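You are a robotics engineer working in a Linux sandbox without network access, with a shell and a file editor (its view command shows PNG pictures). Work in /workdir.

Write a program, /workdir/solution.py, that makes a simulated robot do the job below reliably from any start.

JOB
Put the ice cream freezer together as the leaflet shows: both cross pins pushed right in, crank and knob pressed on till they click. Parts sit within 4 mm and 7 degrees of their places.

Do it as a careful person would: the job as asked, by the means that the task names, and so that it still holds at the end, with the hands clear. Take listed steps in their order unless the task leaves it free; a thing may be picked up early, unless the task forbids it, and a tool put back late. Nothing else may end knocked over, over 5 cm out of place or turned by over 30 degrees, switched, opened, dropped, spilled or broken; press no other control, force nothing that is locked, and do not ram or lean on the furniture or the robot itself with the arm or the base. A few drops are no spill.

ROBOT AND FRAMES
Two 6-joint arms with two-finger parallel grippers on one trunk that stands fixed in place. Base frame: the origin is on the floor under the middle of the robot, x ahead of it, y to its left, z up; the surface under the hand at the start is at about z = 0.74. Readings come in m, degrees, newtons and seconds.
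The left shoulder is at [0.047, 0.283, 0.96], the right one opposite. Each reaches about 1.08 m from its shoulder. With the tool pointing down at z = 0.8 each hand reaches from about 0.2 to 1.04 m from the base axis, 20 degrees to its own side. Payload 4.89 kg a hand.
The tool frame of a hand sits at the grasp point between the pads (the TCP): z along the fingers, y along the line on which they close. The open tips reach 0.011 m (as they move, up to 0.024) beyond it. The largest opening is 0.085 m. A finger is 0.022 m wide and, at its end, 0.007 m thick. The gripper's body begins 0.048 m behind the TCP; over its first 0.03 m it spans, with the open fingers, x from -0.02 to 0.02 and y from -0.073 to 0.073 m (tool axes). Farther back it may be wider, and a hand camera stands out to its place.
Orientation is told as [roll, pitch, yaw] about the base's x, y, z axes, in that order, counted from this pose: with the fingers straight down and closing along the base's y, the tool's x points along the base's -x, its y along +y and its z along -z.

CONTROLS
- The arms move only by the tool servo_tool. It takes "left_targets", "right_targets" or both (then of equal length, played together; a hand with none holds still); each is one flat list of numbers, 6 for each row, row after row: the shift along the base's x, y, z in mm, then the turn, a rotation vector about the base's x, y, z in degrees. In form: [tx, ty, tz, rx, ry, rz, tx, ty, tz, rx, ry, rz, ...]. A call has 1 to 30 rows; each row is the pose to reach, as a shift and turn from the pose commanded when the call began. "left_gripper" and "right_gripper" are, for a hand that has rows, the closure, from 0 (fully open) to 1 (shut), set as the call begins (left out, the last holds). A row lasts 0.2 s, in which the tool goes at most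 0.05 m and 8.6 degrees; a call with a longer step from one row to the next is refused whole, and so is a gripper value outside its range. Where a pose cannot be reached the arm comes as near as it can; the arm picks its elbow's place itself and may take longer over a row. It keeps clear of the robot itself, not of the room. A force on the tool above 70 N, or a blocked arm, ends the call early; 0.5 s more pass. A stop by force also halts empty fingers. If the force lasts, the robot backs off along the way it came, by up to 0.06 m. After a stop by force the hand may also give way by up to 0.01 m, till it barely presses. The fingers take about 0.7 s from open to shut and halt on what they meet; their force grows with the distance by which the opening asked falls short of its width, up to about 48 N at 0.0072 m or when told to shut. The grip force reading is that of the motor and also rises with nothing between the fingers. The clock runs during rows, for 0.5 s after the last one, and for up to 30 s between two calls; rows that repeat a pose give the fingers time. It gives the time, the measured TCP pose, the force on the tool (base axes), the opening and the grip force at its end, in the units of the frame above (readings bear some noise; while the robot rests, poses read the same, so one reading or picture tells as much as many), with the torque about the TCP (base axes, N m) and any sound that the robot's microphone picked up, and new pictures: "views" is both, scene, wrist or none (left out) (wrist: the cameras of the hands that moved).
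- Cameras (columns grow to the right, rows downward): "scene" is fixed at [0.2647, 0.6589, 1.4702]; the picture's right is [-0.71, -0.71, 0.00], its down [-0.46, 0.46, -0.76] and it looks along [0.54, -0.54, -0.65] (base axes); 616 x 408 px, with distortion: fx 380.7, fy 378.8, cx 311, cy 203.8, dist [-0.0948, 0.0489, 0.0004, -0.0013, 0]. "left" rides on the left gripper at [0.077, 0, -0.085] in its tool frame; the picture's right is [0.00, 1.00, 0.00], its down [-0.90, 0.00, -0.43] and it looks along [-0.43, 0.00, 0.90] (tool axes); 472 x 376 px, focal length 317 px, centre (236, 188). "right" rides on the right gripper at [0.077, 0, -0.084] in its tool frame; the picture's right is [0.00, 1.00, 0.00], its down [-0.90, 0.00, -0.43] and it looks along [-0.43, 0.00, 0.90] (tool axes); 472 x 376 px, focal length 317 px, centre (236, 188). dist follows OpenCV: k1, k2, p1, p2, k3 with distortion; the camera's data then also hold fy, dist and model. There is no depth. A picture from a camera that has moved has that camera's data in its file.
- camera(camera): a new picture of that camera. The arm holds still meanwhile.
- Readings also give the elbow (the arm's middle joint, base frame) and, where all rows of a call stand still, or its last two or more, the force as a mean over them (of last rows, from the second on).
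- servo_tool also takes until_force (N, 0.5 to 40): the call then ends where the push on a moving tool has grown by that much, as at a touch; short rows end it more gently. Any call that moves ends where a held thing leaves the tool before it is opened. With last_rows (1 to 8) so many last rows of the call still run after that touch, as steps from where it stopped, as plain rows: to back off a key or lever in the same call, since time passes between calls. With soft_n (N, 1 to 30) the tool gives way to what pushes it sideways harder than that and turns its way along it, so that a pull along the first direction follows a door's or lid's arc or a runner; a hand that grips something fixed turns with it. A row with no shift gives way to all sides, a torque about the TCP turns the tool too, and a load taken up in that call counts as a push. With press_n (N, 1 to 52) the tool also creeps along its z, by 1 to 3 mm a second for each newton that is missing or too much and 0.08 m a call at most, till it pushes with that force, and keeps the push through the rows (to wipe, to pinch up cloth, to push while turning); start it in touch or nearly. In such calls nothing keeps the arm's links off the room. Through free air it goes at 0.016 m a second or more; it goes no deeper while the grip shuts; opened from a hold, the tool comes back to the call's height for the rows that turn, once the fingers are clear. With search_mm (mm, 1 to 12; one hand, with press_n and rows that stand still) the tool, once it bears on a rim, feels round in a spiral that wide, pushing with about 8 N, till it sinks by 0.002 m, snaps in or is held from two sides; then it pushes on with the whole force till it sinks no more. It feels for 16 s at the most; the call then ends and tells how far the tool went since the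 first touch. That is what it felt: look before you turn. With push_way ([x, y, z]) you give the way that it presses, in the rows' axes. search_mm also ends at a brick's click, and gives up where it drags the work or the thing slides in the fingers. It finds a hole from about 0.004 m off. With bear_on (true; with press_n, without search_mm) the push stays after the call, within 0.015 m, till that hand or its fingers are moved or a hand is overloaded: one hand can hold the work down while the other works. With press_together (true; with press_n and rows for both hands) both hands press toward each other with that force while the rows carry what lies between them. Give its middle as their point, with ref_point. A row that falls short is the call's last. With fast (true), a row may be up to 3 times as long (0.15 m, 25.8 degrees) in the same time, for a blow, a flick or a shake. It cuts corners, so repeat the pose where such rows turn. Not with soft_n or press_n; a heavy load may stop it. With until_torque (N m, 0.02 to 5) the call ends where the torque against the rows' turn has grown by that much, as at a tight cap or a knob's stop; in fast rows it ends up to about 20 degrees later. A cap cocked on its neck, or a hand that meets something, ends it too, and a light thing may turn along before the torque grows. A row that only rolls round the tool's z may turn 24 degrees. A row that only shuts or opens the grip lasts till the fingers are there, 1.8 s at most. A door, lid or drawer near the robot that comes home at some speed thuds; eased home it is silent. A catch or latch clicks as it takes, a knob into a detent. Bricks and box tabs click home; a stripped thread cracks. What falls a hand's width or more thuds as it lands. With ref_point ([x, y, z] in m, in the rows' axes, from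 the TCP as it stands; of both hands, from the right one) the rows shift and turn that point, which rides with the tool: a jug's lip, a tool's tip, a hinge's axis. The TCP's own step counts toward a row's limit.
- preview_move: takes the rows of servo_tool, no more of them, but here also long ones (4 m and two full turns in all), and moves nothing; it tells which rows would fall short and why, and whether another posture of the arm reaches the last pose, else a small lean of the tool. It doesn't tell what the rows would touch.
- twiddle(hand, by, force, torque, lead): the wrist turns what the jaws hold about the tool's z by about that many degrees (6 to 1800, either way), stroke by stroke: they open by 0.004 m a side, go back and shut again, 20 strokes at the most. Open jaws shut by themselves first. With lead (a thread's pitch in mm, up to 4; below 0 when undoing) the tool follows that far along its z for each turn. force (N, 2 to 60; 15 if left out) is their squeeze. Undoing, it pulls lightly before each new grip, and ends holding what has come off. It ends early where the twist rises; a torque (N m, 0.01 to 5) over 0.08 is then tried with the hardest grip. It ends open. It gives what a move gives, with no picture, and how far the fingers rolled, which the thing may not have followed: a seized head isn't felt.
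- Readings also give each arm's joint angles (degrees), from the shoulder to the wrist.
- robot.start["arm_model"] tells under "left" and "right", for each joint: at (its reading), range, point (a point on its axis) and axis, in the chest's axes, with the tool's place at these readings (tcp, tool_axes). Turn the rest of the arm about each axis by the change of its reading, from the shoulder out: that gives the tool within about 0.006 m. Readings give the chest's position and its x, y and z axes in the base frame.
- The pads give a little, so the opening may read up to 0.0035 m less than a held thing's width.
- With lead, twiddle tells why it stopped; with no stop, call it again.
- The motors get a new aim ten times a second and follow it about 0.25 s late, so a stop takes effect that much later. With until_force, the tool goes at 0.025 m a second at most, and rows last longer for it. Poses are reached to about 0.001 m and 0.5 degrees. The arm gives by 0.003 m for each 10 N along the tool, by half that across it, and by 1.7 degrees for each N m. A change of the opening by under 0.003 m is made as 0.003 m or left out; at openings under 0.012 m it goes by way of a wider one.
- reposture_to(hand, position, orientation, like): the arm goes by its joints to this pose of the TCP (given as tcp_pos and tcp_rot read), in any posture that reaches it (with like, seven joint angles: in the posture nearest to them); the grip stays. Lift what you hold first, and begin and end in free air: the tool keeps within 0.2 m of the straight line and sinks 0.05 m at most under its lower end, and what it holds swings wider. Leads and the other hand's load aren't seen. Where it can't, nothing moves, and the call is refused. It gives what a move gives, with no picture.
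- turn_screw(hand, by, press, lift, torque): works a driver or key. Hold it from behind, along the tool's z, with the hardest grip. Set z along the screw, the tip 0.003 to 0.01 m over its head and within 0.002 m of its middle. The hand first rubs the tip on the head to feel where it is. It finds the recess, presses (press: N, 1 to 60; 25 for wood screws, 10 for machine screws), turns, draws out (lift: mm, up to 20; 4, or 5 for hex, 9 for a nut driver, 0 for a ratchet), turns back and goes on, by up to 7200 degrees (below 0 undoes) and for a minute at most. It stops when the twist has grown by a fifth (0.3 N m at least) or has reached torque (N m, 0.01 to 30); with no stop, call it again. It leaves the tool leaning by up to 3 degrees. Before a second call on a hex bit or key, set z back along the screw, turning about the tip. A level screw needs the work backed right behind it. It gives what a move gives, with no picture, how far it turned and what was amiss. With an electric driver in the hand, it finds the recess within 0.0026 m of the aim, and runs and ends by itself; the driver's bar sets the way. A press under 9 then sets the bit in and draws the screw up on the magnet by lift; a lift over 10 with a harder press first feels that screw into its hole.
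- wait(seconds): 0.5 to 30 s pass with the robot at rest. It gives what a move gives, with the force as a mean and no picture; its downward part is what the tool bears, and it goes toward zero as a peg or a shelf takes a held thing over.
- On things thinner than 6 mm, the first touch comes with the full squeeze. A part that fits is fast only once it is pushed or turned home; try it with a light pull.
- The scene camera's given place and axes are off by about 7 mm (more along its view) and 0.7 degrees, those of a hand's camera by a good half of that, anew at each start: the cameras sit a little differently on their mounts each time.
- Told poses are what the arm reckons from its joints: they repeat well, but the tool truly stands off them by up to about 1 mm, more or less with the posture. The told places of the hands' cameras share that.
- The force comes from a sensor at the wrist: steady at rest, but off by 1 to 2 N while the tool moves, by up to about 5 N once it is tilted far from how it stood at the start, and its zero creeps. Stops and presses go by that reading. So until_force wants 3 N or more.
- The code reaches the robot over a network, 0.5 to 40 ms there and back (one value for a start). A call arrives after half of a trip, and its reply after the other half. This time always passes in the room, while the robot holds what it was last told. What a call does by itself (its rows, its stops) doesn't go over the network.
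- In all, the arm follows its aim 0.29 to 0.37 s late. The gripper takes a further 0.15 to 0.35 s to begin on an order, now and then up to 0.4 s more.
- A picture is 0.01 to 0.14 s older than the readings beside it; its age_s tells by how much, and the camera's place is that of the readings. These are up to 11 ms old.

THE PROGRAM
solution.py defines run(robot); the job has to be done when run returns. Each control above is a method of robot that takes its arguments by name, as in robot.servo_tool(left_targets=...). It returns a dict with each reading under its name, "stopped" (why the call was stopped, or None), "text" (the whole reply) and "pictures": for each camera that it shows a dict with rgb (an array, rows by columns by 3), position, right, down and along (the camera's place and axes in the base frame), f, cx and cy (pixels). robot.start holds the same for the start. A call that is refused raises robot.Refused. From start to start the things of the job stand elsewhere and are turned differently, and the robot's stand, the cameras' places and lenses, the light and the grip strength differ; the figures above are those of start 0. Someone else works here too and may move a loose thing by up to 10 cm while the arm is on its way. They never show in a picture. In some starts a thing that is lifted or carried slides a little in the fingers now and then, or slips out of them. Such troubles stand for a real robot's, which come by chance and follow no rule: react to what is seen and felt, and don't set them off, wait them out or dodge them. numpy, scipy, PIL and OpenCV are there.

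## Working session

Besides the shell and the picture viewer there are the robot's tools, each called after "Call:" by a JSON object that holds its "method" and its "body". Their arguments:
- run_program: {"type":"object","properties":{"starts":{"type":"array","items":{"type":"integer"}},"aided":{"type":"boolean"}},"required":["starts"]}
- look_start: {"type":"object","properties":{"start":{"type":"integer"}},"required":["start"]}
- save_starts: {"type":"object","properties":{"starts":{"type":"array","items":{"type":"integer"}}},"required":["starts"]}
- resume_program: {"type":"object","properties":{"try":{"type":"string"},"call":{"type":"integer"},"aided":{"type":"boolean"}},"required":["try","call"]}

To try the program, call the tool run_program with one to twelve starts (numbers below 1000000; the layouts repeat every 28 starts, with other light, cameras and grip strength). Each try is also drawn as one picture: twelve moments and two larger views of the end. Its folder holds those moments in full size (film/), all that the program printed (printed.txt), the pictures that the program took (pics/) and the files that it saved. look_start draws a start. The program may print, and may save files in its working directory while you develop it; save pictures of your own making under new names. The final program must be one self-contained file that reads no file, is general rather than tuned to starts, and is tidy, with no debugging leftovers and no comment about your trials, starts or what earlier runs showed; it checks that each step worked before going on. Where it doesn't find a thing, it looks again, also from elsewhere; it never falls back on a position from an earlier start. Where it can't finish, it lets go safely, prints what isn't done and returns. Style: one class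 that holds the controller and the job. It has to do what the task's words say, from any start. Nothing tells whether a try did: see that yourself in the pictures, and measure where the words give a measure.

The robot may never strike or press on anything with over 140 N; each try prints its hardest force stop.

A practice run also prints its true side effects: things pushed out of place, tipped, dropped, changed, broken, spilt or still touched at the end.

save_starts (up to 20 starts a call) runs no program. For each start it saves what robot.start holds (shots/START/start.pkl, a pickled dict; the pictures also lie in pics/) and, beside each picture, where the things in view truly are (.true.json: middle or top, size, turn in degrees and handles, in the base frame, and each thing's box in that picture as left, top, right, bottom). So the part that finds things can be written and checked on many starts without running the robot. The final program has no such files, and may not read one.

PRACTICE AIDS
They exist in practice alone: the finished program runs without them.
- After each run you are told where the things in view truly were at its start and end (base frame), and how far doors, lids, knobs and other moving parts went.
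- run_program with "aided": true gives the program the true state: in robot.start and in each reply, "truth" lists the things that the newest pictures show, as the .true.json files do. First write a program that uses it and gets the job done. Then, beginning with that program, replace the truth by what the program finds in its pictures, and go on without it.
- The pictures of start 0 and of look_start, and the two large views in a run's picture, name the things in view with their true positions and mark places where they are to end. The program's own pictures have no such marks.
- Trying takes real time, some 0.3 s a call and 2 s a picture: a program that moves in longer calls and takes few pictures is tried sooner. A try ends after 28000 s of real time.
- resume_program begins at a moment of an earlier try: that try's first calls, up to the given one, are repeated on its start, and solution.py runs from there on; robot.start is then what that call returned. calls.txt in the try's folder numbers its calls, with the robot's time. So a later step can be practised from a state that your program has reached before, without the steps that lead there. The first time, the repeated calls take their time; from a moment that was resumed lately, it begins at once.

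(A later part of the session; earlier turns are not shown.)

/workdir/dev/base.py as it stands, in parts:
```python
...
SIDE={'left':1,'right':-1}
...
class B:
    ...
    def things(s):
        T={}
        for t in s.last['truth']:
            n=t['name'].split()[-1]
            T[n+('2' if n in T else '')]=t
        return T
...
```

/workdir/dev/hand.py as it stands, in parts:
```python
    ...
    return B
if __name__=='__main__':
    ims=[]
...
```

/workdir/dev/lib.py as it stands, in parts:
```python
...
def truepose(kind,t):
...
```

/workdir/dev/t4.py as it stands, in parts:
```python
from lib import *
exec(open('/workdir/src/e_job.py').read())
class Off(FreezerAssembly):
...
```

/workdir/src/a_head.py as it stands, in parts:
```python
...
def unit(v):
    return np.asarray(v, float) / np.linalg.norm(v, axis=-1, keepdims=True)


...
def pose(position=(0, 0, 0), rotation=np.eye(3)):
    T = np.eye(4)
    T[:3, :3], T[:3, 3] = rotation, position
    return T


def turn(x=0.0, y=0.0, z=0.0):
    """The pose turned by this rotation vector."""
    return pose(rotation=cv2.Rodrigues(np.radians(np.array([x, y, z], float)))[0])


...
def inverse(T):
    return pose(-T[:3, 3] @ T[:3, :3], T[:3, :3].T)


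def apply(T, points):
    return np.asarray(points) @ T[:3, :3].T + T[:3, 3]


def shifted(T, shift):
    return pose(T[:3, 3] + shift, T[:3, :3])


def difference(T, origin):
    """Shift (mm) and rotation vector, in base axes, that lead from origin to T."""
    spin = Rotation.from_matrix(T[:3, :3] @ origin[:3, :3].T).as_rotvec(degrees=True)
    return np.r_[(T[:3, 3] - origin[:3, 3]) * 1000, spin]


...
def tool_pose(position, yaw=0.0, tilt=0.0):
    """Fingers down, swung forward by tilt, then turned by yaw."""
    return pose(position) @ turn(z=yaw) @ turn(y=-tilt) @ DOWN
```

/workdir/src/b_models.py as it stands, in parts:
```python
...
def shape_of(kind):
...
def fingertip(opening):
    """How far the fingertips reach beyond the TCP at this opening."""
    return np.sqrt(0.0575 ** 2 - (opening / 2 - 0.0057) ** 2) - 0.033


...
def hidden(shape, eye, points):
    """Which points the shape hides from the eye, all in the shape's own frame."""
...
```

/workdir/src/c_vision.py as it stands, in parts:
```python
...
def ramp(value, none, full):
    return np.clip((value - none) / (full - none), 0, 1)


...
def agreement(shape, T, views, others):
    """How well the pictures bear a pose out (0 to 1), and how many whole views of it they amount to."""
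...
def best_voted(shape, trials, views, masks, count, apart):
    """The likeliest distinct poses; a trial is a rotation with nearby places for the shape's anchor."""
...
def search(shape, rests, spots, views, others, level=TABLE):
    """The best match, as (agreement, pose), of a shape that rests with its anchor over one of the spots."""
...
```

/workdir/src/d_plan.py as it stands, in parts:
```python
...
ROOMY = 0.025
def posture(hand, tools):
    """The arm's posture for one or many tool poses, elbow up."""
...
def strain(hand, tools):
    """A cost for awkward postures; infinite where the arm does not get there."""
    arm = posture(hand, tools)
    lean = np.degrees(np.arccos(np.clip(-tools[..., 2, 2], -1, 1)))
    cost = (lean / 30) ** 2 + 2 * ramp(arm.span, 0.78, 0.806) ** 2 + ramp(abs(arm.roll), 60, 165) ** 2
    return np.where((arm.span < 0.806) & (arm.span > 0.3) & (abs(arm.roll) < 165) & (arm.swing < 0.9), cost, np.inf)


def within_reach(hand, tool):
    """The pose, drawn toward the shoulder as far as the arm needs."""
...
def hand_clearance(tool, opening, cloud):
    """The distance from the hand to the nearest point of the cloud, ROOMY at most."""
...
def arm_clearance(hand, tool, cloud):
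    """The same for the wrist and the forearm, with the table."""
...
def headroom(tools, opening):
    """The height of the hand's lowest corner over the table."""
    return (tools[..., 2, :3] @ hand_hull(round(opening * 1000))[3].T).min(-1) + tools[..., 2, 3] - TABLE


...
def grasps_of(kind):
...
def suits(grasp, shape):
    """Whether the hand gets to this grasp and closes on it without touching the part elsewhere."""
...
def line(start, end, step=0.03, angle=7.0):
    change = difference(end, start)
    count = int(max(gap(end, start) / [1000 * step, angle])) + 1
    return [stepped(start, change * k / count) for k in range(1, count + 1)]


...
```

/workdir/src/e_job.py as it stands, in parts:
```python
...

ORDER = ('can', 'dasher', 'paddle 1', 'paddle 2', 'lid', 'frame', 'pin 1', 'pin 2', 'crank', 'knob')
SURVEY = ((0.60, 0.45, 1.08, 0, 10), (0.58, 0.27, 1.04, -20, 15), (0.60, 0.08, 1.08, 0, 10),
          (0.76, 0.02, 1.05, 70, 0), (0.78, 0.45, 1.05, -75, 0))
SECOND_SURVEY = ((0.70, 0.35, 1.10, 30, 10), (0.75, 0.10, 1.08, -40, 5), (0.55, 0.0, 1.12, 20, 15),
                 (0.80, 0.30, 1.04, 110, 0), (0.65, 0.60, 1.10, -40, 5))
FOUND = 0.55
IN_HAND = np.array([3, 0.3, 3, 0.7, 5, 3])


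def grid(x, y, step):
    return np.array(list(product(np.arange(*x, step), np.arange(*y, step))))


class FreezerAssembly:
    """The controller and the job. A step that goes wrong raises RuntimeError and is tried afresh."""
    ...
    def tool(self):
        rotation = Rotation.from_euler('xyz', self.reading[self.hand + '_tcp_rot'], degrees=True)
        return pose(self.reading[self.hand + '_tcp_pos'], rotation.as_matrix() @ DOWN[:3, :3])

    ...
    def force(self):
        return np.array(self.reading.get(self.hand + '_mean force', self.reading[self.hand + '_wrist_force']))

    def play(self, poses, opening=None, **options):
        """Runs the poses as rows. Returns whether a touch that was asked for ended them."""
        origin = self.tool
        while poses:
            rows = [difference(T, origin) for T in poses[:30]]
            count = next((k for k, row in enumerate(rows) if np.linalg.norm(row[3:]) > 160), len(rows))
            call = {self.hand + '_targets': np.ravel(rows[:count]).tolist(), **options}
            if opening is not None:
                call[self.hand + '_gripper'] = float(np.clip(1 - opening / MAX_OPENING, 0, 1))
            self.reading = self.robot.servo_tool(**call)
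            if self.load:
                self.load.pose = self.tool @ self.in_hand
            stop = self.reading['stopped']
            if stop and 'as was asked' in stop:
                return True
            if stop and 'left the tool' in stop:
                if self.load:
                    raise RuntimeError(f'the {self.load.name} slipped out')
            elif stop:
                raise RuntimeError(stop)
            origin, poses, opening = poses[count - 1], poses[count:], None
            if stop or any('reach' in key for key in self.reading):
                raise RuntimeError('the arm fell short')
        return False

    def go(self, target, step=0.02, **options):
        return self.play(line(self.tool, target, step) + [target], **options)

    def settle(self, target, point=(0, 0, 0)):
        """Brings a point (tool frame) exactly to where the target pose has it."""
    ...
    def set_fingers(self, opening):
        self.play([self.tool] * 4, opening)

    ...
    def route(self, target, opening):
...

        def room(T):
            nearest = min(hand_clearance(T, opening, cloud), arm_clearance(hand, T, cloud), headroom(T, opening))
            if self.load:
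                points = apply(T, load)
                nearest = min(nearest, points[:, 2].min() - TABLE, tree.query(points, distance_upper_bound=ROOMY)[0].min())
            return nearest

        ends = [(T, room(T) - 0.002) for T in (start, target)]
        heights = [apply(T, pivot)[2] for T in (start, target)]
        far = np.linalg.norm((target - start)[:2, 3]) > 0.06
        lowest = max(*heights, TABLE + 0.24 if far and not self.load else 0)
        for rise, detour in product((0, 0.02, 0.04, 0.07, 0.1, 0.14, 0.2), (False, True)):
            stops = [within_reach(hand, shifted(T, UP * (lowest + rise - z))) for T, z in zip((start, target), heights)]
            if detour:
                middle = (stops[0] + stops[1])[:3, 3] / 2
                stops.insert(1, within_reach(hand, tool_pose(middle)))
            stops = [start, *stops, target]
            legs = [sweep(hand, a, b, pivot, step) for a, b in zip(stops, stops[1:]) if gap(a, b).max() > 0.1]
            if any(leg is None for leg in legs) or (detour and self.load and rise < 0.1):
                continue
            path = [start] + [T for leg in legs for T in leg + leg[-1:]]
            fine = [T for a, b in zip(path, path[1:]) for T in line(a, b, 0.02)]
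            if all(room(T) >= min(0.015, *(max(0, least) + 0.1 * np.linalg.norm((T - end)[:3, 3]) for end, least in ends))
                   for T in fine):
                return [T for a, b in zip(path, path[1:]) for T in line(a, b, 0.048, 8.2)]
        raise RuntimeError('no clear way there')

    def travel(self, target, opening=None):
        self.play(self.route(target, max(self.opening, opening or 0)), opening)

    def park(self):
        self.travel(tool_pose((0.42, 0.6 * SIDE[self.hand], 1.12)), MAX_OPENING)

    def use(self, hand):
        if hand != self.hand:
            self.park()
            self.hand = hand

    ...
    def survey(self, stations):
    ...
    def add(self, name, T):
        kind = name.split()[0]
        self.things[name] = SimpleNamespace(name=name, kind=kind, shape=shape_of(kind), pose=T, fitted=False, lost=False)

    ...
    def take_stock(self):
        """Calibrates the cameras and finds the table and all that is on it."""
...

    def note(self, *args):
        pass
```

```bash
cd /workdir/src; python3 - <<'E'
s=open('e_job.py').read()
old=s[s.index("        ends = [(T, room(T)"):s.index("        heights = [")]
s=s.replace(old,'''        def margin(T):
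            if np.linalg.norm((T - start)[:3, 3]) < 0.025 and ends[0][1] < 0.001:
                return -1
            return min(0.015, *(max(0.0005, least) + 0.2 * np.linalg.norm((T - end)[:2, 3]) for end, least in ends))

        ends = [(T, 0.7 * room(T) - 0.001) for T in (start, target)]
''')
old=s[s.index("            if all(room(T) >= min("):s.index("                return [T for a, b in zip(path, path[1:]) for T in line(a, b, 0.048")]
s=s.replace(old,"            if all(room(T) >= margin(T) for T in fine):\n")
s=s.replace('''FOUND = 0.55
''','''FOUND = 0.55
BACK, LIFT = 60, 0.03
''').replace('''

def grid(x''','''SEATED = np.array([1, 1, 1.5, 1, 1, 2])

# For each part: how far out of its seat (mm) it is free, where it is aimed and where it is let go.
FITTINGS = {'can': (140, 60, 0), 'dasher': (128, 122, 0), 'paddle': (120, 87, 30), 'lid': (92, 86, 0),
            'frame': (56, 50, 0), 'pin': (46, 44, 0), 'crank': (32, 26, 0), 'knob': (38, 31, 0)}


def grid(x''')
s=s.replace('''    def note(self, *args):
        pass

''','')
open('e_job.py','w').write(s)
s=open('d_plan.py').read()
s=s.replace("+ ramp(abs(arm.roll), 60, 165) ** 2","+ (arm.roll / 150) ** 2")
open('d_plan.py','w').write(s)
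E
cat > f_job.py <<'E'
    def note(self, *args):
        pass

    def viewpoints(self, point, distance, count):
        """Poses of the working hand from which its camera sees the point, from different sides."""
        cloud, options = self.cloud(self.others()), []
        for yaw, tilt, away in product(range(-150, 151, 25), (-15, 0, 15, 30), (distance, 0.8 * distance)):
            tool = tool_pose((0, 0, 0), yaw, tilt)
            eye = np.array([0.077, 0, -0.085])
            tool = shifted(tool, point - apply(tool, eye + away * np.array([-sin(29), 0, cos(29)])))
            cost = strain(self.hand, tool) + 2 * (away < distance)
            if np.isfinite(cost):
                options.append((cost, yaw, tool, apply(tool, eye)))
        chosen, yaws = [], []
        for blocked, (_, yaw, tool, eye) in product((False, True), sorted(options, key=lambda o: o[0])):
            if len(chosen) == count or any(abs(yaw - other) < 60 for other in yaws):
                continue
            screens = [thing for thing in self.others() if thing.kind in ('tub', 'can', 'leaflet')]
            if blocked or not any(hidden(thing.shape, *apply(inverse(thing.pose), [eye, point])[:, None])[0]
                                  for thing in screens):
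                if min(hand_clearance(tool, MAX_OPENING, cloud), arm_clearance(self.hand, tool, cloud)) > 0.02:
                    chosen.append(tool)
                    yaws.append(yaw)
        return chosen

    def look_at(self, point, distance, count):
        if not self.viewpoints(point, distance, 1):
            self.use('left' if self.hand == 'right' else 'right')
        views = []
        for tool in self.viewpoints(point, distance, count):
            self.travel(tool, MAX_OPENING)
            views.append(self.look())
        return views

    def relocate(self, thing, T):
        """Notes a thing's new pose; what sits in it goes along."""
        motion = T @ inverse(thing.pose)
        for other in self.others(thing):
            in_holder = other.kind == 'paddle' and self.upright(other) and not other.fitted and other is not self.load
            if thing.kind == 'tub' and other.fitted or thing.kind == 'holder' and in_holder:
                other.pose = motion @ other.pose
        thing.pose, thing.lost = T, False

    @staticmethod
    def upright(thing):
        return thing.pose[2, 2] > 0.95

    def track(self, thing, views, spread=None, reaches=(9, 5, 2.5)):
        """Refines a thing's pose. Returns whether the pictures show it about there."""
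        if spread is None:
            loose = np.array([10, 10, 0.7, 0.5, 0.5, 10])
            spread = np.array([3, 3, 0.7, 2, 2, 6]) if thing.kind == 'paddle' and self.upright(thing) else loose
        others = self.others(thing)
        T = fit(thing.shape, thing.pose, views, others, spread, reaches=reaches)
        score, amount = agreement(thing.shape, T, views, others)
        self.note('track', thing.name, score, amount, difference(T, thing.pose))
        if amount < 0.1 or score < 0.42:
            return False
        self.relocate(thing, T)
        return True

    def seek(self, thing, views, radius):
        """Searches the pictures for a thing near where it last was, lying any way."""
        spots = self.table.spots
        spots = spots[np.linalg.norm(spots - apply(thing.pose, thing.shape.anchor)[:2], axis=1) < radius]
        riders = [other for other in self.others(thing) if thing.kind == 'tub' and other.fitted]
        score, T = search(thing.shape, thing.shape.rests, spots, views, self.others(thing, *riders))
        self.note('seek', thing.name, score, T)
        if score < FOUND:
            return False
        if thing.shape.period == 180 and T[:3, 0] @ thing.pose[:3, 0] < 0:
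            T = T @ turn(z=180)
        self.relocate(thing, T)
        return True

    def locate(self, thing):
        """Finds a thing that is not where it was, first nearby, then anywhere on the table."""
        thing.lost, thing.fitted = True, False
        views = self.look_at(np.r_[apply(thing.pose, thing.shape.middle)[:2], TABLE + 0.02], 0.38, 2)
        self.review(views, thing)
        if self.seek(thing, views, 0.25):
            return
        for stations in (SURVEY, SECOND_SURVEY):
            views = self.survey(stations)
            self.review(views, thing)
            if self.seek(thing, views, 2):
                return
        raise LookupError(f'the {thing.name} is nowhere in sight')

    def review(self, views, *excepted):
        """Follows loose things that the pictures show to have been moved."""
        for thing in self.others(self.load, self.things['leaflet'], *excepted):
            if thing.fitted or thing.kind == 'paddle' and self.upright(thing):
                continue
            score, amount = agreement(thing.shape, thing.pose, views, self.others(thing))
            if amount > 0.5 and score < 0.4 and not self.track(thing, views):
                self.seek(thing, views, 0.14)

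    # ---- planning

    def seat(self, thing):
        """The pose in which a part belongs, and the direction in which it comes out."""
        tub, can, dasher, crank = (self.things[name].pose for name in ('tub', 'can', 'dasher', 'crank'))
        side = -1 if thing.name.endswith('1') else 1
        shaft = apply(dasher, [0, 0, 0.18])

        def on_axis(point, height):
            return pose((*point[:2], tub[2, 3] + height / 1000), tub[:3, :3])

        if thing.kind == 'pin':
            return tub @ mm(88.2 * side, -20.5, 166.3) @ turn(x=-90), -tub[:3, 1]
        return {'can': tub @ mm(z=14), 'dasher': on_axis(can[:3, 3], 18), 'paddle': dasher @ mm(23.2 * side, 0, 5),
                'lid': on_axis((shaft + can[:3, 3]) / 2, 122), 'frame': on_axis((shaft + tub[:3, 3]) / 2, 158),
                'crank': on_axis(shaft, 183), 'knob': crank @ mm(66, 0, 9)}[thing.kind], UP

    @staticmethod
    def twins(thing):
        """The turns that leave a part looking the same."""
        turns = [turn(z=angle) for angle in range(0, 360, thing.shape.period or 15)]
        return turns + [T @ mm(z=100) @ turn(x=180) for T in turns if thing.kind == 'paddle']

    def stands(self, thing, keep_clear=()):
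        """Ways to set a thing down on free spots of the table, each with a cost."""
        shape = thing.shape
        spots, inset = self.table.spots[::3], self.table.inset[::3]
        reach = min(shape.radius, 0.108) if thing.kind == 'tub' else shape.radius
        cloud = self.cloud(self.others(thing) + list(keep_clear))
        room = cKDTree(cloud[:, :2]).query(spots)[0] - reach
        tall = cKDTree(cloud[cloud[:, 2] > TABLE + 0.06, :2]).query(spots)[0] - reach
        costs = (4 * np.linalg.norm(spots - thing.pose[:2, 3], axis=1) + 8 * abs(spots[:, 0] - 0.73) + 2 * abs(spots[:, 1])
                 + 1.5 * ramp(room, 0.05, 0.01) + 2 * ramp(tall, 0.12, 0.02) + ramp(inset - reach, 0.06, 0.01))
        costs[(room < 0.012) | (inset < min(reach, 0.085) + 0.015)] = np.inf
        stands = []
        for _ in range(8):
            best = costs.argmin()
            if np.isinf(costs[best]):
                break
            for rest, yaw in product(self.rests_for(thing), range(0, 360, 30)):
                T = turn(z=yaw) @ rest
                stands.append((shifted(T, np.r_[spots[best] - apply(T, shape.middle)[:2], TABLE]), costs[best]))
            costs[np.linalg.norm(spots - spots[best], axis=1) < 0.09] = np.inf
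        return stands

    def rests_for(self, thing):
        """The ways in which a thing may be set down: as it lies now, or the right way up."""
        now = max(thing.shape.rests, key=lambda rest: rest[2, :3] @ thing.pose[2, :3])
        rests = [now, thing.shape.rests[1 if thing.kind == 'knob' else 0]]
        if thing.kind == 'can' and now[2, 2] < -0.5:
            rests.append(thing.shape.rests[1])
        if thing.kind == 'paddle':
            return thing.shape.rests[:1]
        return rests[1:] if rests[0] is rests[1] else rests

    def crowding(self, thing, T, hand, grasp, way, cloud):
        """A cost for how near the hand comes to other things when it takes or leaves the part there."""
        tool = T @ grasp.pose
        if way is None:
            poses = [(tool @ mm(z=-back), grasp.opening) for back in np.linspace(0, BACK, 4)]
            poses.append((shifted(tool, UP * LIFT), grasp.width))
        else:
            free, _, short = FITTINGS[thing.kind]
            poses = [(shifted(tool, way * short / 1000) @ mm(z=-back), self.release_opening(grasp))
                     for back in np.linspace(0, BACK, 5)]
            poses += [(shifted(tool, way * out / 1000), grasp.width) for out in np.linspace(short, free, 5)]
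        need, least = 0.003 if way is None else 0.001, ROOMY
        for place, opening in poses:
            least = min(least, hand_clearance(place, opening, cloud))
            if least < need:
                return np.inf
        if min(arm_clearance(hand, poses[k][0], cloud) for k in (0, 3)) < 0.005:
            return np.inf
        return 3 * ramp(least, 0.012, need) ** 2

    @staticmethod
    def release_opening(grasp):
        return min(MAX_OPENING, grasp.width + 0.008)

    def plan(self, thing, goals, way=None, stands=(), limit=np.inf):
        """The cheapest way to one of the goals, setting the part down on stands between if need be.

        Goals and stands are (pose, cost). Returns the first move: hand, grasp, target and whether that is a goal.
        """
        grasps, hands = grasps_of(thing.kind), list(SIDE)
        states = [thing.pose] + [T for T, _ in (*goals, *stands)]
        ends, stops = slice(1, 1 + len(goals)), slice(1 + len(goals), None)
        ways = [None] + [way] * len(goals) + [None] * len(stands)
        tools = np.array(states)[:, None] @ np.array([grasp.pose for grasp in grasps])
        widths = np.array([grasp.width for grasp in grasps])
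        costs = np.full((len(states), len(hands), len(grasps)), np.inf)
        for s, width in product(range(len(states)), np.unique(widths)):
            usable = np.flatnonzero((widths == width) & (tools[s, :, 2, 2] < -0.3))
            usable = usable[headroom(tools[s, usable], width) > 0.001]
            here, out = tools[s, usable], tools[s, usable]
            out[:, :3, 3] += UP * LIFT if ways[s] is None else way * FITTINGS[thing.kind][0] / 1000
            for h, hand in enumerate(hands):
                costs[s, h, usable] = np.max([strain(hand, T) for T in (here, out, here @ mm(z=-BACK))], 0)
        costs[0] += [grasp.cost for grasp in grasps] + self.chance.uniform(0, self.doubt, costs[0].shape)
        costs[0, hands.index(self.hand)] -= 0.3
        costs[stops] += [grasp.cost / 2 for grasp in grasps]
        costs[ends] += np.reshape([cost for _, cost in goals], (-1, 1, 1))
        costs[ends, :, [way is not None and not grasp.final for grasp in grasps]] = np.inf
        costs = costs.reshape(len(states), -1)
        prints = tools[..., :3, :].reshape(len(states), len(grasps), 12) @ np.sqrt(np.arange(2, 14)) + widths
        prints = np.hstack([prints + 10 * h for h in range(len(hands))]) + [[20 * (w is None)] for w in ways]
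        tolls = np.array([4 + cost for _, cost in stands])
        unchecked, cloud = np.isfinite(costs), self.cloud(self.others(thing))
        while True:
            levels = [(costs[ends].min(0), costs[ends].argmin(0) + 1, None)]
            for _ in range(3 if len(stands) else 0):
                onward = costs[stops] + levels[-1][0]
                via = costs[stops] + (onward.min(1) + tolls)[:, None]
                levels.append((via.min(0), via.argmin(0) + stops.start, onward.argmin(1)))
            totals = costs[0] + np.array([level[0] for level in levels])
            depth, choice = np.unravel_index(totals.argmin(), totals.shape)
            if not totals[depth, choice] < limit:
                return None
            steps, state = [], 0
            for _, targets, onward in levels[depth::-1]:
                steps += [(state, choice), (targets[choice], choice)]
                state = targets[choice]
                choice = None if onward is None else onward[state - stops.start]
            if not any(unchecked[step] for step in steps):
                h, g = divmod(steps[0][1], len(grasps))
                self.note('plan', thing.name, depth, totals.min(), hands[h], tools[0, g], tools[steps[1][0], g])
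                return SimpleNamespace(hand=hands[h], grasp=grasps[g], target=states[steps[1][0]], last=depth == 0)
            for state, choice in steps:
                h, g = divmod(choice, len(grasps))
                if not suits(grasps[g], thing.shape):
                    costs[:, g::len(grasps)] = np.inf
                elif unchecked[state, choice]:
                    same = abs(prints - prints[state, choice]) < 1e-7
                    costs[same] += self.crowding(thing, states[state], hands[h], grasps[g], ways[state], cloud)
                    unchecked[same] = False

    def next_move(self, thing, goals, way=None):
        move = self.plan(thing, goals, way, limit=6) or self.plan(thing, goals, way, self.stands(thing))
        if move is None:
            raise RuntimeError(f'there is no way to take the {thing.name}')
        return move

    def work_site(self):
        """Where the tub should stand, label toward the robot, and what is in the way there."""
        tub = self.things['tub']
        places = np.vstack([grid((0.70, 0.87), (-0.16, 0.161), 0.01), tub.pose[:2, 3]])
        costs = ((places[:, 0] - 0.74) / 0.06) ** 2 + (places[:, 1] / 0.07) ** 2
        costs[self.table.inset[cKDTree(self.table.spots).query(places)[1]] < 0.1] = np.inf
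        gaps = {}
        for thing in self.others(tub):
            tree = cKDTree(self.cloud([thing])[:, :2])
            gaps[thing.name] = room = np.min([tree.query(places + [0, y])[0] - r
                                              for y, r in ((0, 0.09), (0.088, 0.026), (-0.088, 0.026))], 0)
            fixed = thing.kind in ('leaflet', 'holder', 'paddle')
            costs += np.where(room < 0.025, 1000 if fixed else 3, 2 * ramp(room, 0.07, 0.025))
        stays = tub.pose[1, 0] < -cos(12) and costs[-1] < costs.min() + 1 and min(g[-1] for g in gaps.values()) >= 0.025
        best = -1 if stays else costs[:-1].argmin()
        site = tub.pose if stays else pose((*places[best], TABLE)) @ turn(z=-90)
        return site, [self.things[name] for name, room in gaps.items() if room[best] < 0.025]

    # ---- handling

    def pick(self, thing, move):
        """Takes a thing and lifts it, unless it turns out to have been moved. Returns whether it is held."""
        self.use(move.hand)
        grasp, planned = move.grasp, thing.pose
        above = shifted(planned @ grasp.pose @ mm(z=-BACK), UP * 0.1)
        self.travel(within_reach(self.hand, above), MAX_OPENING)
        views = [self.look()]
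        self.review(views, thing)
        if not self.track(thing, views):
            self.refind(thing)
            return False
        if gap(thing.pose, planned).max() > 8:
            return False
        self.travel(thing.pose @ grasp.pose @ mm(z=-BACK), grasp.opening)
        views.append(self.look())
        if not self.track(thing, views[1:]):
            self.refind(thing)
            return False
        self.track(thing, views, reaches=(3, 2.5))
        target = thing.pose @ grasp.pose
        self.go(target @ mm(z=-35))
        self.settle(target @ mm(z=-35))
        if self.go(target, until_force=5):
            missing = gap(self.tool, target)[0]
            self.go(self.tool @ mm(z=-0.8 if missing < 3 else -BACK))
            if missing >= 3:
                raise RuntimeError(f'the fingers met something on the way to the {thing.name}')
        else:
            self.settle(target)
        self.set_fingers(0)
        self.note('closed', self.opening, grasp.width, self.force)
        if abs(self.opening + 0.0012 - grasp.width) > 0.003:
            self.set_fingers(grasp.opening)
            self.go(self.tool @ mm(z=-BACK))
            raise RuntimeError(f'the fingers missed the {thing.name}')
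        self.in_hand = inverse(self.tool) @ thing.pose
        self.in_hand[1, 3] -= apply(self.in_hand, grasp.pivot)[1]
        self.load, self.grasp, thing.fitted = thing, grasp, False
        self.go(shifted(self.tool, UP * LIFT), 0.01)
        self.measure_load(self.look())
        return True

    def refind(self, thing):
        """Looks for a thing that is not where it was expected."""
        if thing.kind == 'paddle' and self.upright(thing):
            views = self.look_at(thing.pose[:3, 3], 0.33, 2)
            holder = self.things['holder']
            if not self.track(holder, views):
                self.seek(holder, views, 0.15)
            if self.track(thing, views):
                return
        self.locate(thing)

    def measure_load(self, view):
        """Sees how the held part sits in the fingers; it may have slid."""
        load, tool = self.load, self.tool
        if self.opening < self.grasp.width - 0.0045:
            raise RuntimeError(f'the {load.name} slipped out')
        shape, others, prior = load.shape, self.others(load), tool @ self.in_hand
        frame = pose(apply(prior, self.grasp.pivot), tool[:3, :3])
        T = fit(shape, prior, [view], others, IN_HAND, frame, (9, 5, 2.5))
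        score = agreement(shape, T, [view], others)[0]
        if score < 0.7:
            slides = np.insert(grid((-0.015, 0.0151), (-0.012, 0.025), 0.0015), 1, 0, 1) @ tool[:3, :3].T
            turned = [frame @ turn(y=angle) @ inverse(frame) @ prior for angle in range(-24, 25, 3)]
            trials = [(R[:3, :3], apply(R, shape.anchor) + slides) for R in turned]
            for guess in best_voted(shape, trials, [view], [view.free], 3, 0.003):
                guess = fit(shape, guess, [view], others, IN_HAND, frame, (5, 2.5))
                better = agreement(shape, guess, [view], others)[0]
                if better > score + 0.1:
                    T, score = guess, better
        self.note('load', load.name, score, difference(inverse(frame) @ T @ mm(*1000 * self.grasp.pivot), inverse(frame) @ prior @ mm(*1000 * self.grasp.pivot)))
        if score > 0.4:
            self.in_hand, load.pose = inverse(tool) @ T, T

    def let_go(self, opening):
        self.set_fingers(opening)
        self.load = None
        self.go(self.tool @ mm(z=-BACK), 0.015)

    def set_down(self, T):
        thing = self.load
        self.travel(shifted(T, UP * LIFT) @ inverse(self.in_hand))
        self.measure_load(self.look())
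        target = T @ inverse(self.in_hand)
        self.settle(shifted(target, UP * 0.012))
        self.go(shifted(target, -UP * 0.005), until_force=8 if thing.kind == 'tub' else 4)
        self.note('set', difference(thing.pose, T), self.force)
        self.let_go(self.grasp.opening)
        thing.pose = T
        if not self.track(thing, [self.look()], reaches=(14, 9, 5, 2.5)):
            self.locate(thing)

    def sight_seat(self, thing, view):
        """Measures the held part and what it goes onto in one picture."""
        self.measure_load(view)
        if not self.track(self.things['tub'], [view], reaches=(6, 4, 2.5)):
            raise RuntimeError('the tub is not where it was')
        for name in {'dasher': ['can'], 'paddle': ['dasher'], 'lid': ['dasher'], 'frame': ['dasher'],
                     'crank': ['dasher'], 'knob': ['crank']}.get(thing.kind, []):
            self.track(self.things[name], [view], np.array([0.7, 0.7, 0.5, 0.3, 0.3, 1.5]), (4, 2.5))

    def insert(self, twin):
        """Brings the held part into its seat and lets go."""
        thing = self.load
        free, aim, short = FITTINGS[thing.kind]

        def tool_at(out, aside=(0, 0, 0)):
            seat, way = self.seat(thing)
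            return shifted(seat @ twin @ inverse(self.in_hand), way * out / 1000 + aside)

        self.travel(tool_at(free))
        self.sight_seat(thing, self.look())
        for attempt in range(6):
            way = self.seat(thing)[1]
            lead = max(apply(self.in_hand, thing.shape.corners), key=lambda p: -(self.tool[:3, :3] @ p) @ way)
            self.settle(tool_at(free if attempt == 0 else aim), lead)
            self.go(tool_at(aim), until_force=5)
            self.sight_seat(thing, self.look())
            side = unit(np.cross(way, (1, 1, 0.3)))
            aside = turn(*way * 90 * attempt)[:3, :3] @ side * (0.0013 if attempt > 1 else 0)
            self.settle(tool_at(aim, aside), lead)
            self.go(tool_at(short - (1.5 if short == 0 else 0), aside), until_force=6)
            missing = (self.tool - tool_at(short))[:3, 3] @ way
            self.note('insert', thing.name, missing * 1000, self.force, self.reading['stopped'])
            if missing < (0.012 if thing.kind in ('crank', 'knob', 'paddle') else 0.002):
                thing.pose, thing.fitted = self.seat(thing)[0] @ twin, True
                self.let_go(self.release_opening(self.grasp))
                return
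            self.go(shifted(self.tool, way * (aim - short - missing * 1000) / 1000), 0.01)
        raise RuntimeError(f'the {thing.name} does not go in')

    def press(self, thing):
        """Presses a part on with the shut fingertips until it clicks."""
        top = apply(thing.pose, [0, 0, thing.shape.corners[:, 2].max() if thing.kind == 'knob' else 0.024])
        tool = min((tool_pose(top + UP * fingertip(0), yaw) for yaw in range(-90, 91, 30)), key=lambda T: strain(self.hand, T))
        self.travel(shifted(tool, UP * 0.035), 0)
        self.look()
        self.settle(shifted(tool, UP * 0.03))
        self.go(shifted(tool, -UP * 0.004), until_force=4)
        for k in range(40):
            self.play([shifted(self.tool, -UP * 0.001)] * 3)
            self.note('press', (self.tool - tool)[2, 3] * 1000, self.force, {k: v for k, v in self.reading.items() if 'sound' in k or 'hear' in k or 'click' in str(v) and k != 'text'})
            if self.force[2] > 55:
                break
        self.go(shifted(tool, UP * 0.05), 0.01)

    def recover(self):
        """Brings the hand into a state from which a step can begin."""
        thing = self.load
        if thing is None:
            return
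        if self.opening < self.grasp.width - 0.0045 or 'left the tool' in (self.reading['stopped'] or ''):
            self.load, thing.lost = None, True
            self.go(within_reach(self.hand, shifted(self.tool, UP * 0.04)))
            return
        cloud, options = self.cloud(self.others(thing)), []
        for T, cost in self.stands(thing):
            tool = T @ inverse(self.in_hand)
            cost += max(strain(self.hand, tool), strain(self.hand, shifted(tool, UP * LIFT)))
            if np.isfinite(cost) and headroom(tool, self.opening) > 0.001:
                options.append((cost + self.crowding(thing, T, self.hand, self.grasp, None, cloud), len(options), T))
        if not options or np.isinf(min(options)[0]):
            raise LookupError(f'there is no place to put the {thing.name} down')
        self.set_down(min(options)[2])

    # ---- steps

    def persist(self, step, *arguments):
        """Repeats a step until it reports success."""
        self.doubt = 0.0
        for _ in range(14):
            try:
                self.recover()
                for thing in self.things.values():
                    if thing.lost:
                        self.locate(thing)
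                if step(*arguments):
                    return
            except (RuntimeError, self.robot.Refused) as trouble:
                print(f'Trying again: {trouble}')
                self.doubt += 0.5
        raise LookupError('too many attempts')

    def place_tub(self):
        tub = self.things['tub']
        site, blockers = self.work_site()
        self.note('site', site[:2, 3], [thing.name for thing in blockers])
        if site is tub.pose:
            return True
        for thing in blockers:
            move = self.plan(thing, self.stands(thing, [SimpleNamespace(shape=tub.shape, pose=site)]))
            if move:
                break
        else:
            thing, move = tub, self.next_move(tub, self.stands(tub) if blockers else [(site, 0)])
        if self.pick(thing, move):
            self.set_down(move.target)
        return False

    def install(self, name):
        thing = self.things[name]
        seat, way = self.seat(thing)
        move = self.next_move(thing, [(seat @ twin, 0) for twin in self.twins(thing)], way)
        if not self.pick(thing, move):
            return False
        if not move.last:
            self.set_down(move.target)
            return False
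        self.insert(inverse(seat) @ move.target)
        if thing.kind in ('crank', 'knob'):
            self.track(thing, [self.look()], np.array([1, 1, 8, 3, 3, 3]), (14, 9, 5, 2.5))
            thing.pose = self.seat(thing)[0] @ inverse(seat) @ move.target
            self.press(thing)
        self.play([self.tool] * 2, MAX_OPENING if thing.kind != 'paddle' else None)
        self.track(thing, [self.look()], SEATED)
        return True

    def run(self):
        try:
            self.take_stock()
            self.persist(self.place_tub)
            for name in ORDER:
                self.persist(self.install, name)
        except (LookupError, RuntimeError) as trouble:
            print('Not finished:', trouble)
        self.park()


def run(robot):
    FreezerAssembly(robot).run()
E
cd ../dev; cat > t5.py <<'E'
# offline planner test with perfect perception
from lib import *
import json
exec(open('/workdir/src/e_job.py').read()+open('/workdir/src/f_job.py').read())
def rpy(T): return Rotation.from_matrix(T[:3,:3]@DOWN[:3,:3].T).as_euler('xyz',degrees=True)
def desc(T): return f"({T[0,3]:.2f},{T[1,3]:.2f} lean {np.degrees(np.arccos(-T[2,2].clip(-1,1))):.0f} yaw {rpy(T)[2]:.0f})"
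class Off(FreezerAssembly):
    def put(s,h,T,w): s.reading.update({h+'_tcp_pos':T[:3,3],h+'_tcp_rot':rpy(T),h+'_width':w,h+'_wrist_force':[0,0,0],'stopped':None})
    def play(s,poses,opening=None,**k):
        w=s.opening if opening is None else opening
        if opening==0 and s.want: w=s.want.width-0.001
        for a,b in zip([s.tool]+poses,poses): assert gap(a,b)[0]<=50 and gap(a,b)[1]<=8.6,gap(a,b)
        if posture(s.hand,np.array(poses)).span.max()>0.815: print('   OUT OF REACH')
        s.rows+=len(poses); s.put(s.hand,poses[-1],w)
        if s.load: s.load.pose=s.tool@s.in_hand
        return False
    def look(s): return None
    def review(s,*a): pass
    def track(s,*a,**k): return True
    def measure_load(s,v): pass
    def press(s,t): pass
    def pick(s,t,m): s.want=m.grasp; return super().pick(t,m)
    def note(s,*a):
        if a[0]=='plan': s.log.append(f'{a[1]}[{a[4][0]}{a[2]} {a[3]:.1f}]'+(desc(a[5])+desc(a[6]) if VERB else ''))
        if a[0]=='site': s.log.append(f'site{a[1].round(2)}{a[2] or ""}')
def layout(st):
    TR={}
    for c in ['scene','right','left']:
        for t in json.load(open(f'../shots/{st}/pics/000_{c}.true.json'))['things']: TR[t['name'].split()[-1],tuple(t['centre'])]=t
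    j=Off(SimpleNamespace(start={},Refused=ZeroDivisionError)); j.rows=0; j.log=[]; j.want=None
    for h in SIDE: j.put(h,tool_pose((0.42,0.6*SIDE[h],1.12)),MAX_OPENING)
    rng=np.random.default_rng(st); n={}
    for (k,_),t in TR.items():
        if k in('holder','leaflet'): continue
        P=truepose(k,t); T=P[0]
        if T is None: R=turn(z=rng.uniform(0,360))@shape_of(k).rests[0]; T=shifted(R,np.r_[(t['centre']-apply(R,[0,0,0.0225]))[:2],0.74])
        n[k]=n.get(k,0)+1; j.add(k+(f' {n[k]}' if k in('pin','paddle') else ''),T)
    a,b=j.things['paddle 1'].pose,j.things['paddle 2'].pose; j.add('holder',pose((*(a+b)[:2,3]/2,0.74),a[:3,:3]))
    c=np.vstack([apply(t.pose,t.shape.corners) for t in j.things.values()]); ty=j.things['tub'].pose[1,3]
    lf=[t for (k,_),t in TR.items() if k=='leaflet']; cy=j.things['frame'].pose[1,3]
    j.add('leaflet',pose((max(0.97,c[c[:,1]<-0.15,0].max()+0.02),min(-0.23,ty-0.33),0.74))@turn(z=-90))
    sp=grid((0.59,1.2),(-0.62,0.68),0.005); j.table=SimpleNamespace(spots=sp,inset=np.minimum(sp[:,0]-0.59,np.minimum(sp[:,1]+0.62,0.68-sp[:,1])))
    return j
VERB=os.environ.get('V')
if __name__=='__main__':
  for st in map(int,sys.argv[1:]):
    j=layout(st); t0=time.time(); j.take_stock=lambda:None; j.run(); print(st,f'{time.time()-t0:.0f}s rows {j.rows}',' '.join(j.log),flush=True)
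E
export OMP_NUM_THREADS=1; V=1 timeout 500 python3 t5.py 1 0
```

```text
1 5s rows 1031 site[0.72 0.04] tub[l0 -0.0](0.73,0.08 lean 5 yaw 35)(0.80,0.07 lean 5 yaw -68) site[0.72 0.04] can[l0 -0.3](0.86,0.21 lean 0 yaw -3)(0.72,0.04 lean 0 yaw -45) dasher[l0 0.6](0.96,0.14 lean 20 yaw -4)(0.71,0.04 lean 20 yaw -15) paddle 1[l0 1.6](0.81,0.36 lean 10 yaw -59)(0.72,0.01 lean 10 yaw -90) paddle 2[l0 1.8](0.86,0.39 lean 10 yaw -59)(0.72,0.07 lean 10 yaw -90) lid[l0 0.0](0.68,0.34 lean 0 yaw 9)(0.72,0.04 lean 0 yaw -90) frame[r0 0.5](0.88,-0.32 lean 0 yaw 78)(0.72,0.04 lean 0 yaw 90) pin 1[r0 2.2](0.69,-0.16 lean 0 yaw -10)(0.68,0.13 lean 0 yaw 180) pin 2[r0 2.2](0.72,-0.21 lean 0 yaw -143)(0.68,-0.05 lean 0 yaw 0) crank[r2 15.8](0.78,-0.13 lean 2 yaw -19)(0.72,-0.21 lean 2 yaw -0) crank[r1 10.1](0.71,-0.21 lean 40 yaw -1)(0.77,-0.24 lean 50 yaw -60) crank[r0 0.4](0.76,-0.22 lean 0 yaw 30)(0.72,0.04 lean 0 yaw 90) knob[r0 4.1](0.74,-0.37 lean 45 yaw 94)(0.71,-0.03 lean 40 yaw 15)
Not finished: too many indices for array: array is 1-dimensional, but 2 were indexedTraceback (most recent call last):
  File "/workdir/dev/t5.py", line 47, in <module>
    j=layout(st); t0=time.time(); j.take_stock=lambda:None; j.run(); print(st,f'{time.time()-t0:.0f}s rows {j.rows}',' '.join(j.log),flush=True)
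                                                            ~~~~~^^
  File "<string>", line 741, in run
  File "<string>", line 144, in park
  File "<string>", line 141, in travel
  File "/workdir/dev/t5.py", line 13, in play
    if posture(s.hand,np.array(poses)).span.max()>0.815: print('   OUT OF REACH')
       ~~~~~~~^^^^^^^^^^^^^^^^^^^^^^^^
  File "/workdir/src/d_plan.py", line 9, in posture
    side, across, ahead = SIDE[hand], tools[..., :3, 0], tools[..., :3, 2]
                                      ~~~~~^^^^^^^^^^^^
IndexError: too many indices for array: array is 1-dimensional, but 2 were indexed
```

```bash
cd /workdir; ls; ls src dev runs; wc -l src/*
```

```text
dev
pics
runs
shots
solution.py
src
start0
dev:
base.py
cal_0.pkl
cal_6.pkl
e1.py
e2.py
e3.py
geo.py
hand.py
joint.pkl
joint.py
lib.py
m0.png
m1.png
m2.png
models.py
o1
o2
ov1.py
stock0.pkl
stock1.pkl
stock10.pkl
stock11.pkl
stock2.pkl
stock3.pkl
stock4.pkl
stock5.pkl
stock6.pkl
stock7.pkl
stock8.pkl
stock9.pkl
t1.py
t2.py
t3.py
t4.py
t5.py
tab.py
u.py
v.png
v2.png

runs:
002_start1
004_start0
005_start0
006_start3
007_start3
008_start1
009_start1
010_start1
011_start1
012_start1
013_start1
014_start0
014_start1
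014_start10
014_start11
014_start2
014_start3
014_start4
014_start5
014_start6
014_start7
014_start8
014_start9

src:
a_head.py
b_models.py
c_vision.py
d_plan.py
e_job.py
f_job.py
   87 src/a_head.py
  210 src/b_models.py
  307 src/c_vision.py
  171 src/d_plan.py
  254 src/e_job.py
  491 src/f_job.py
 1520 total
```

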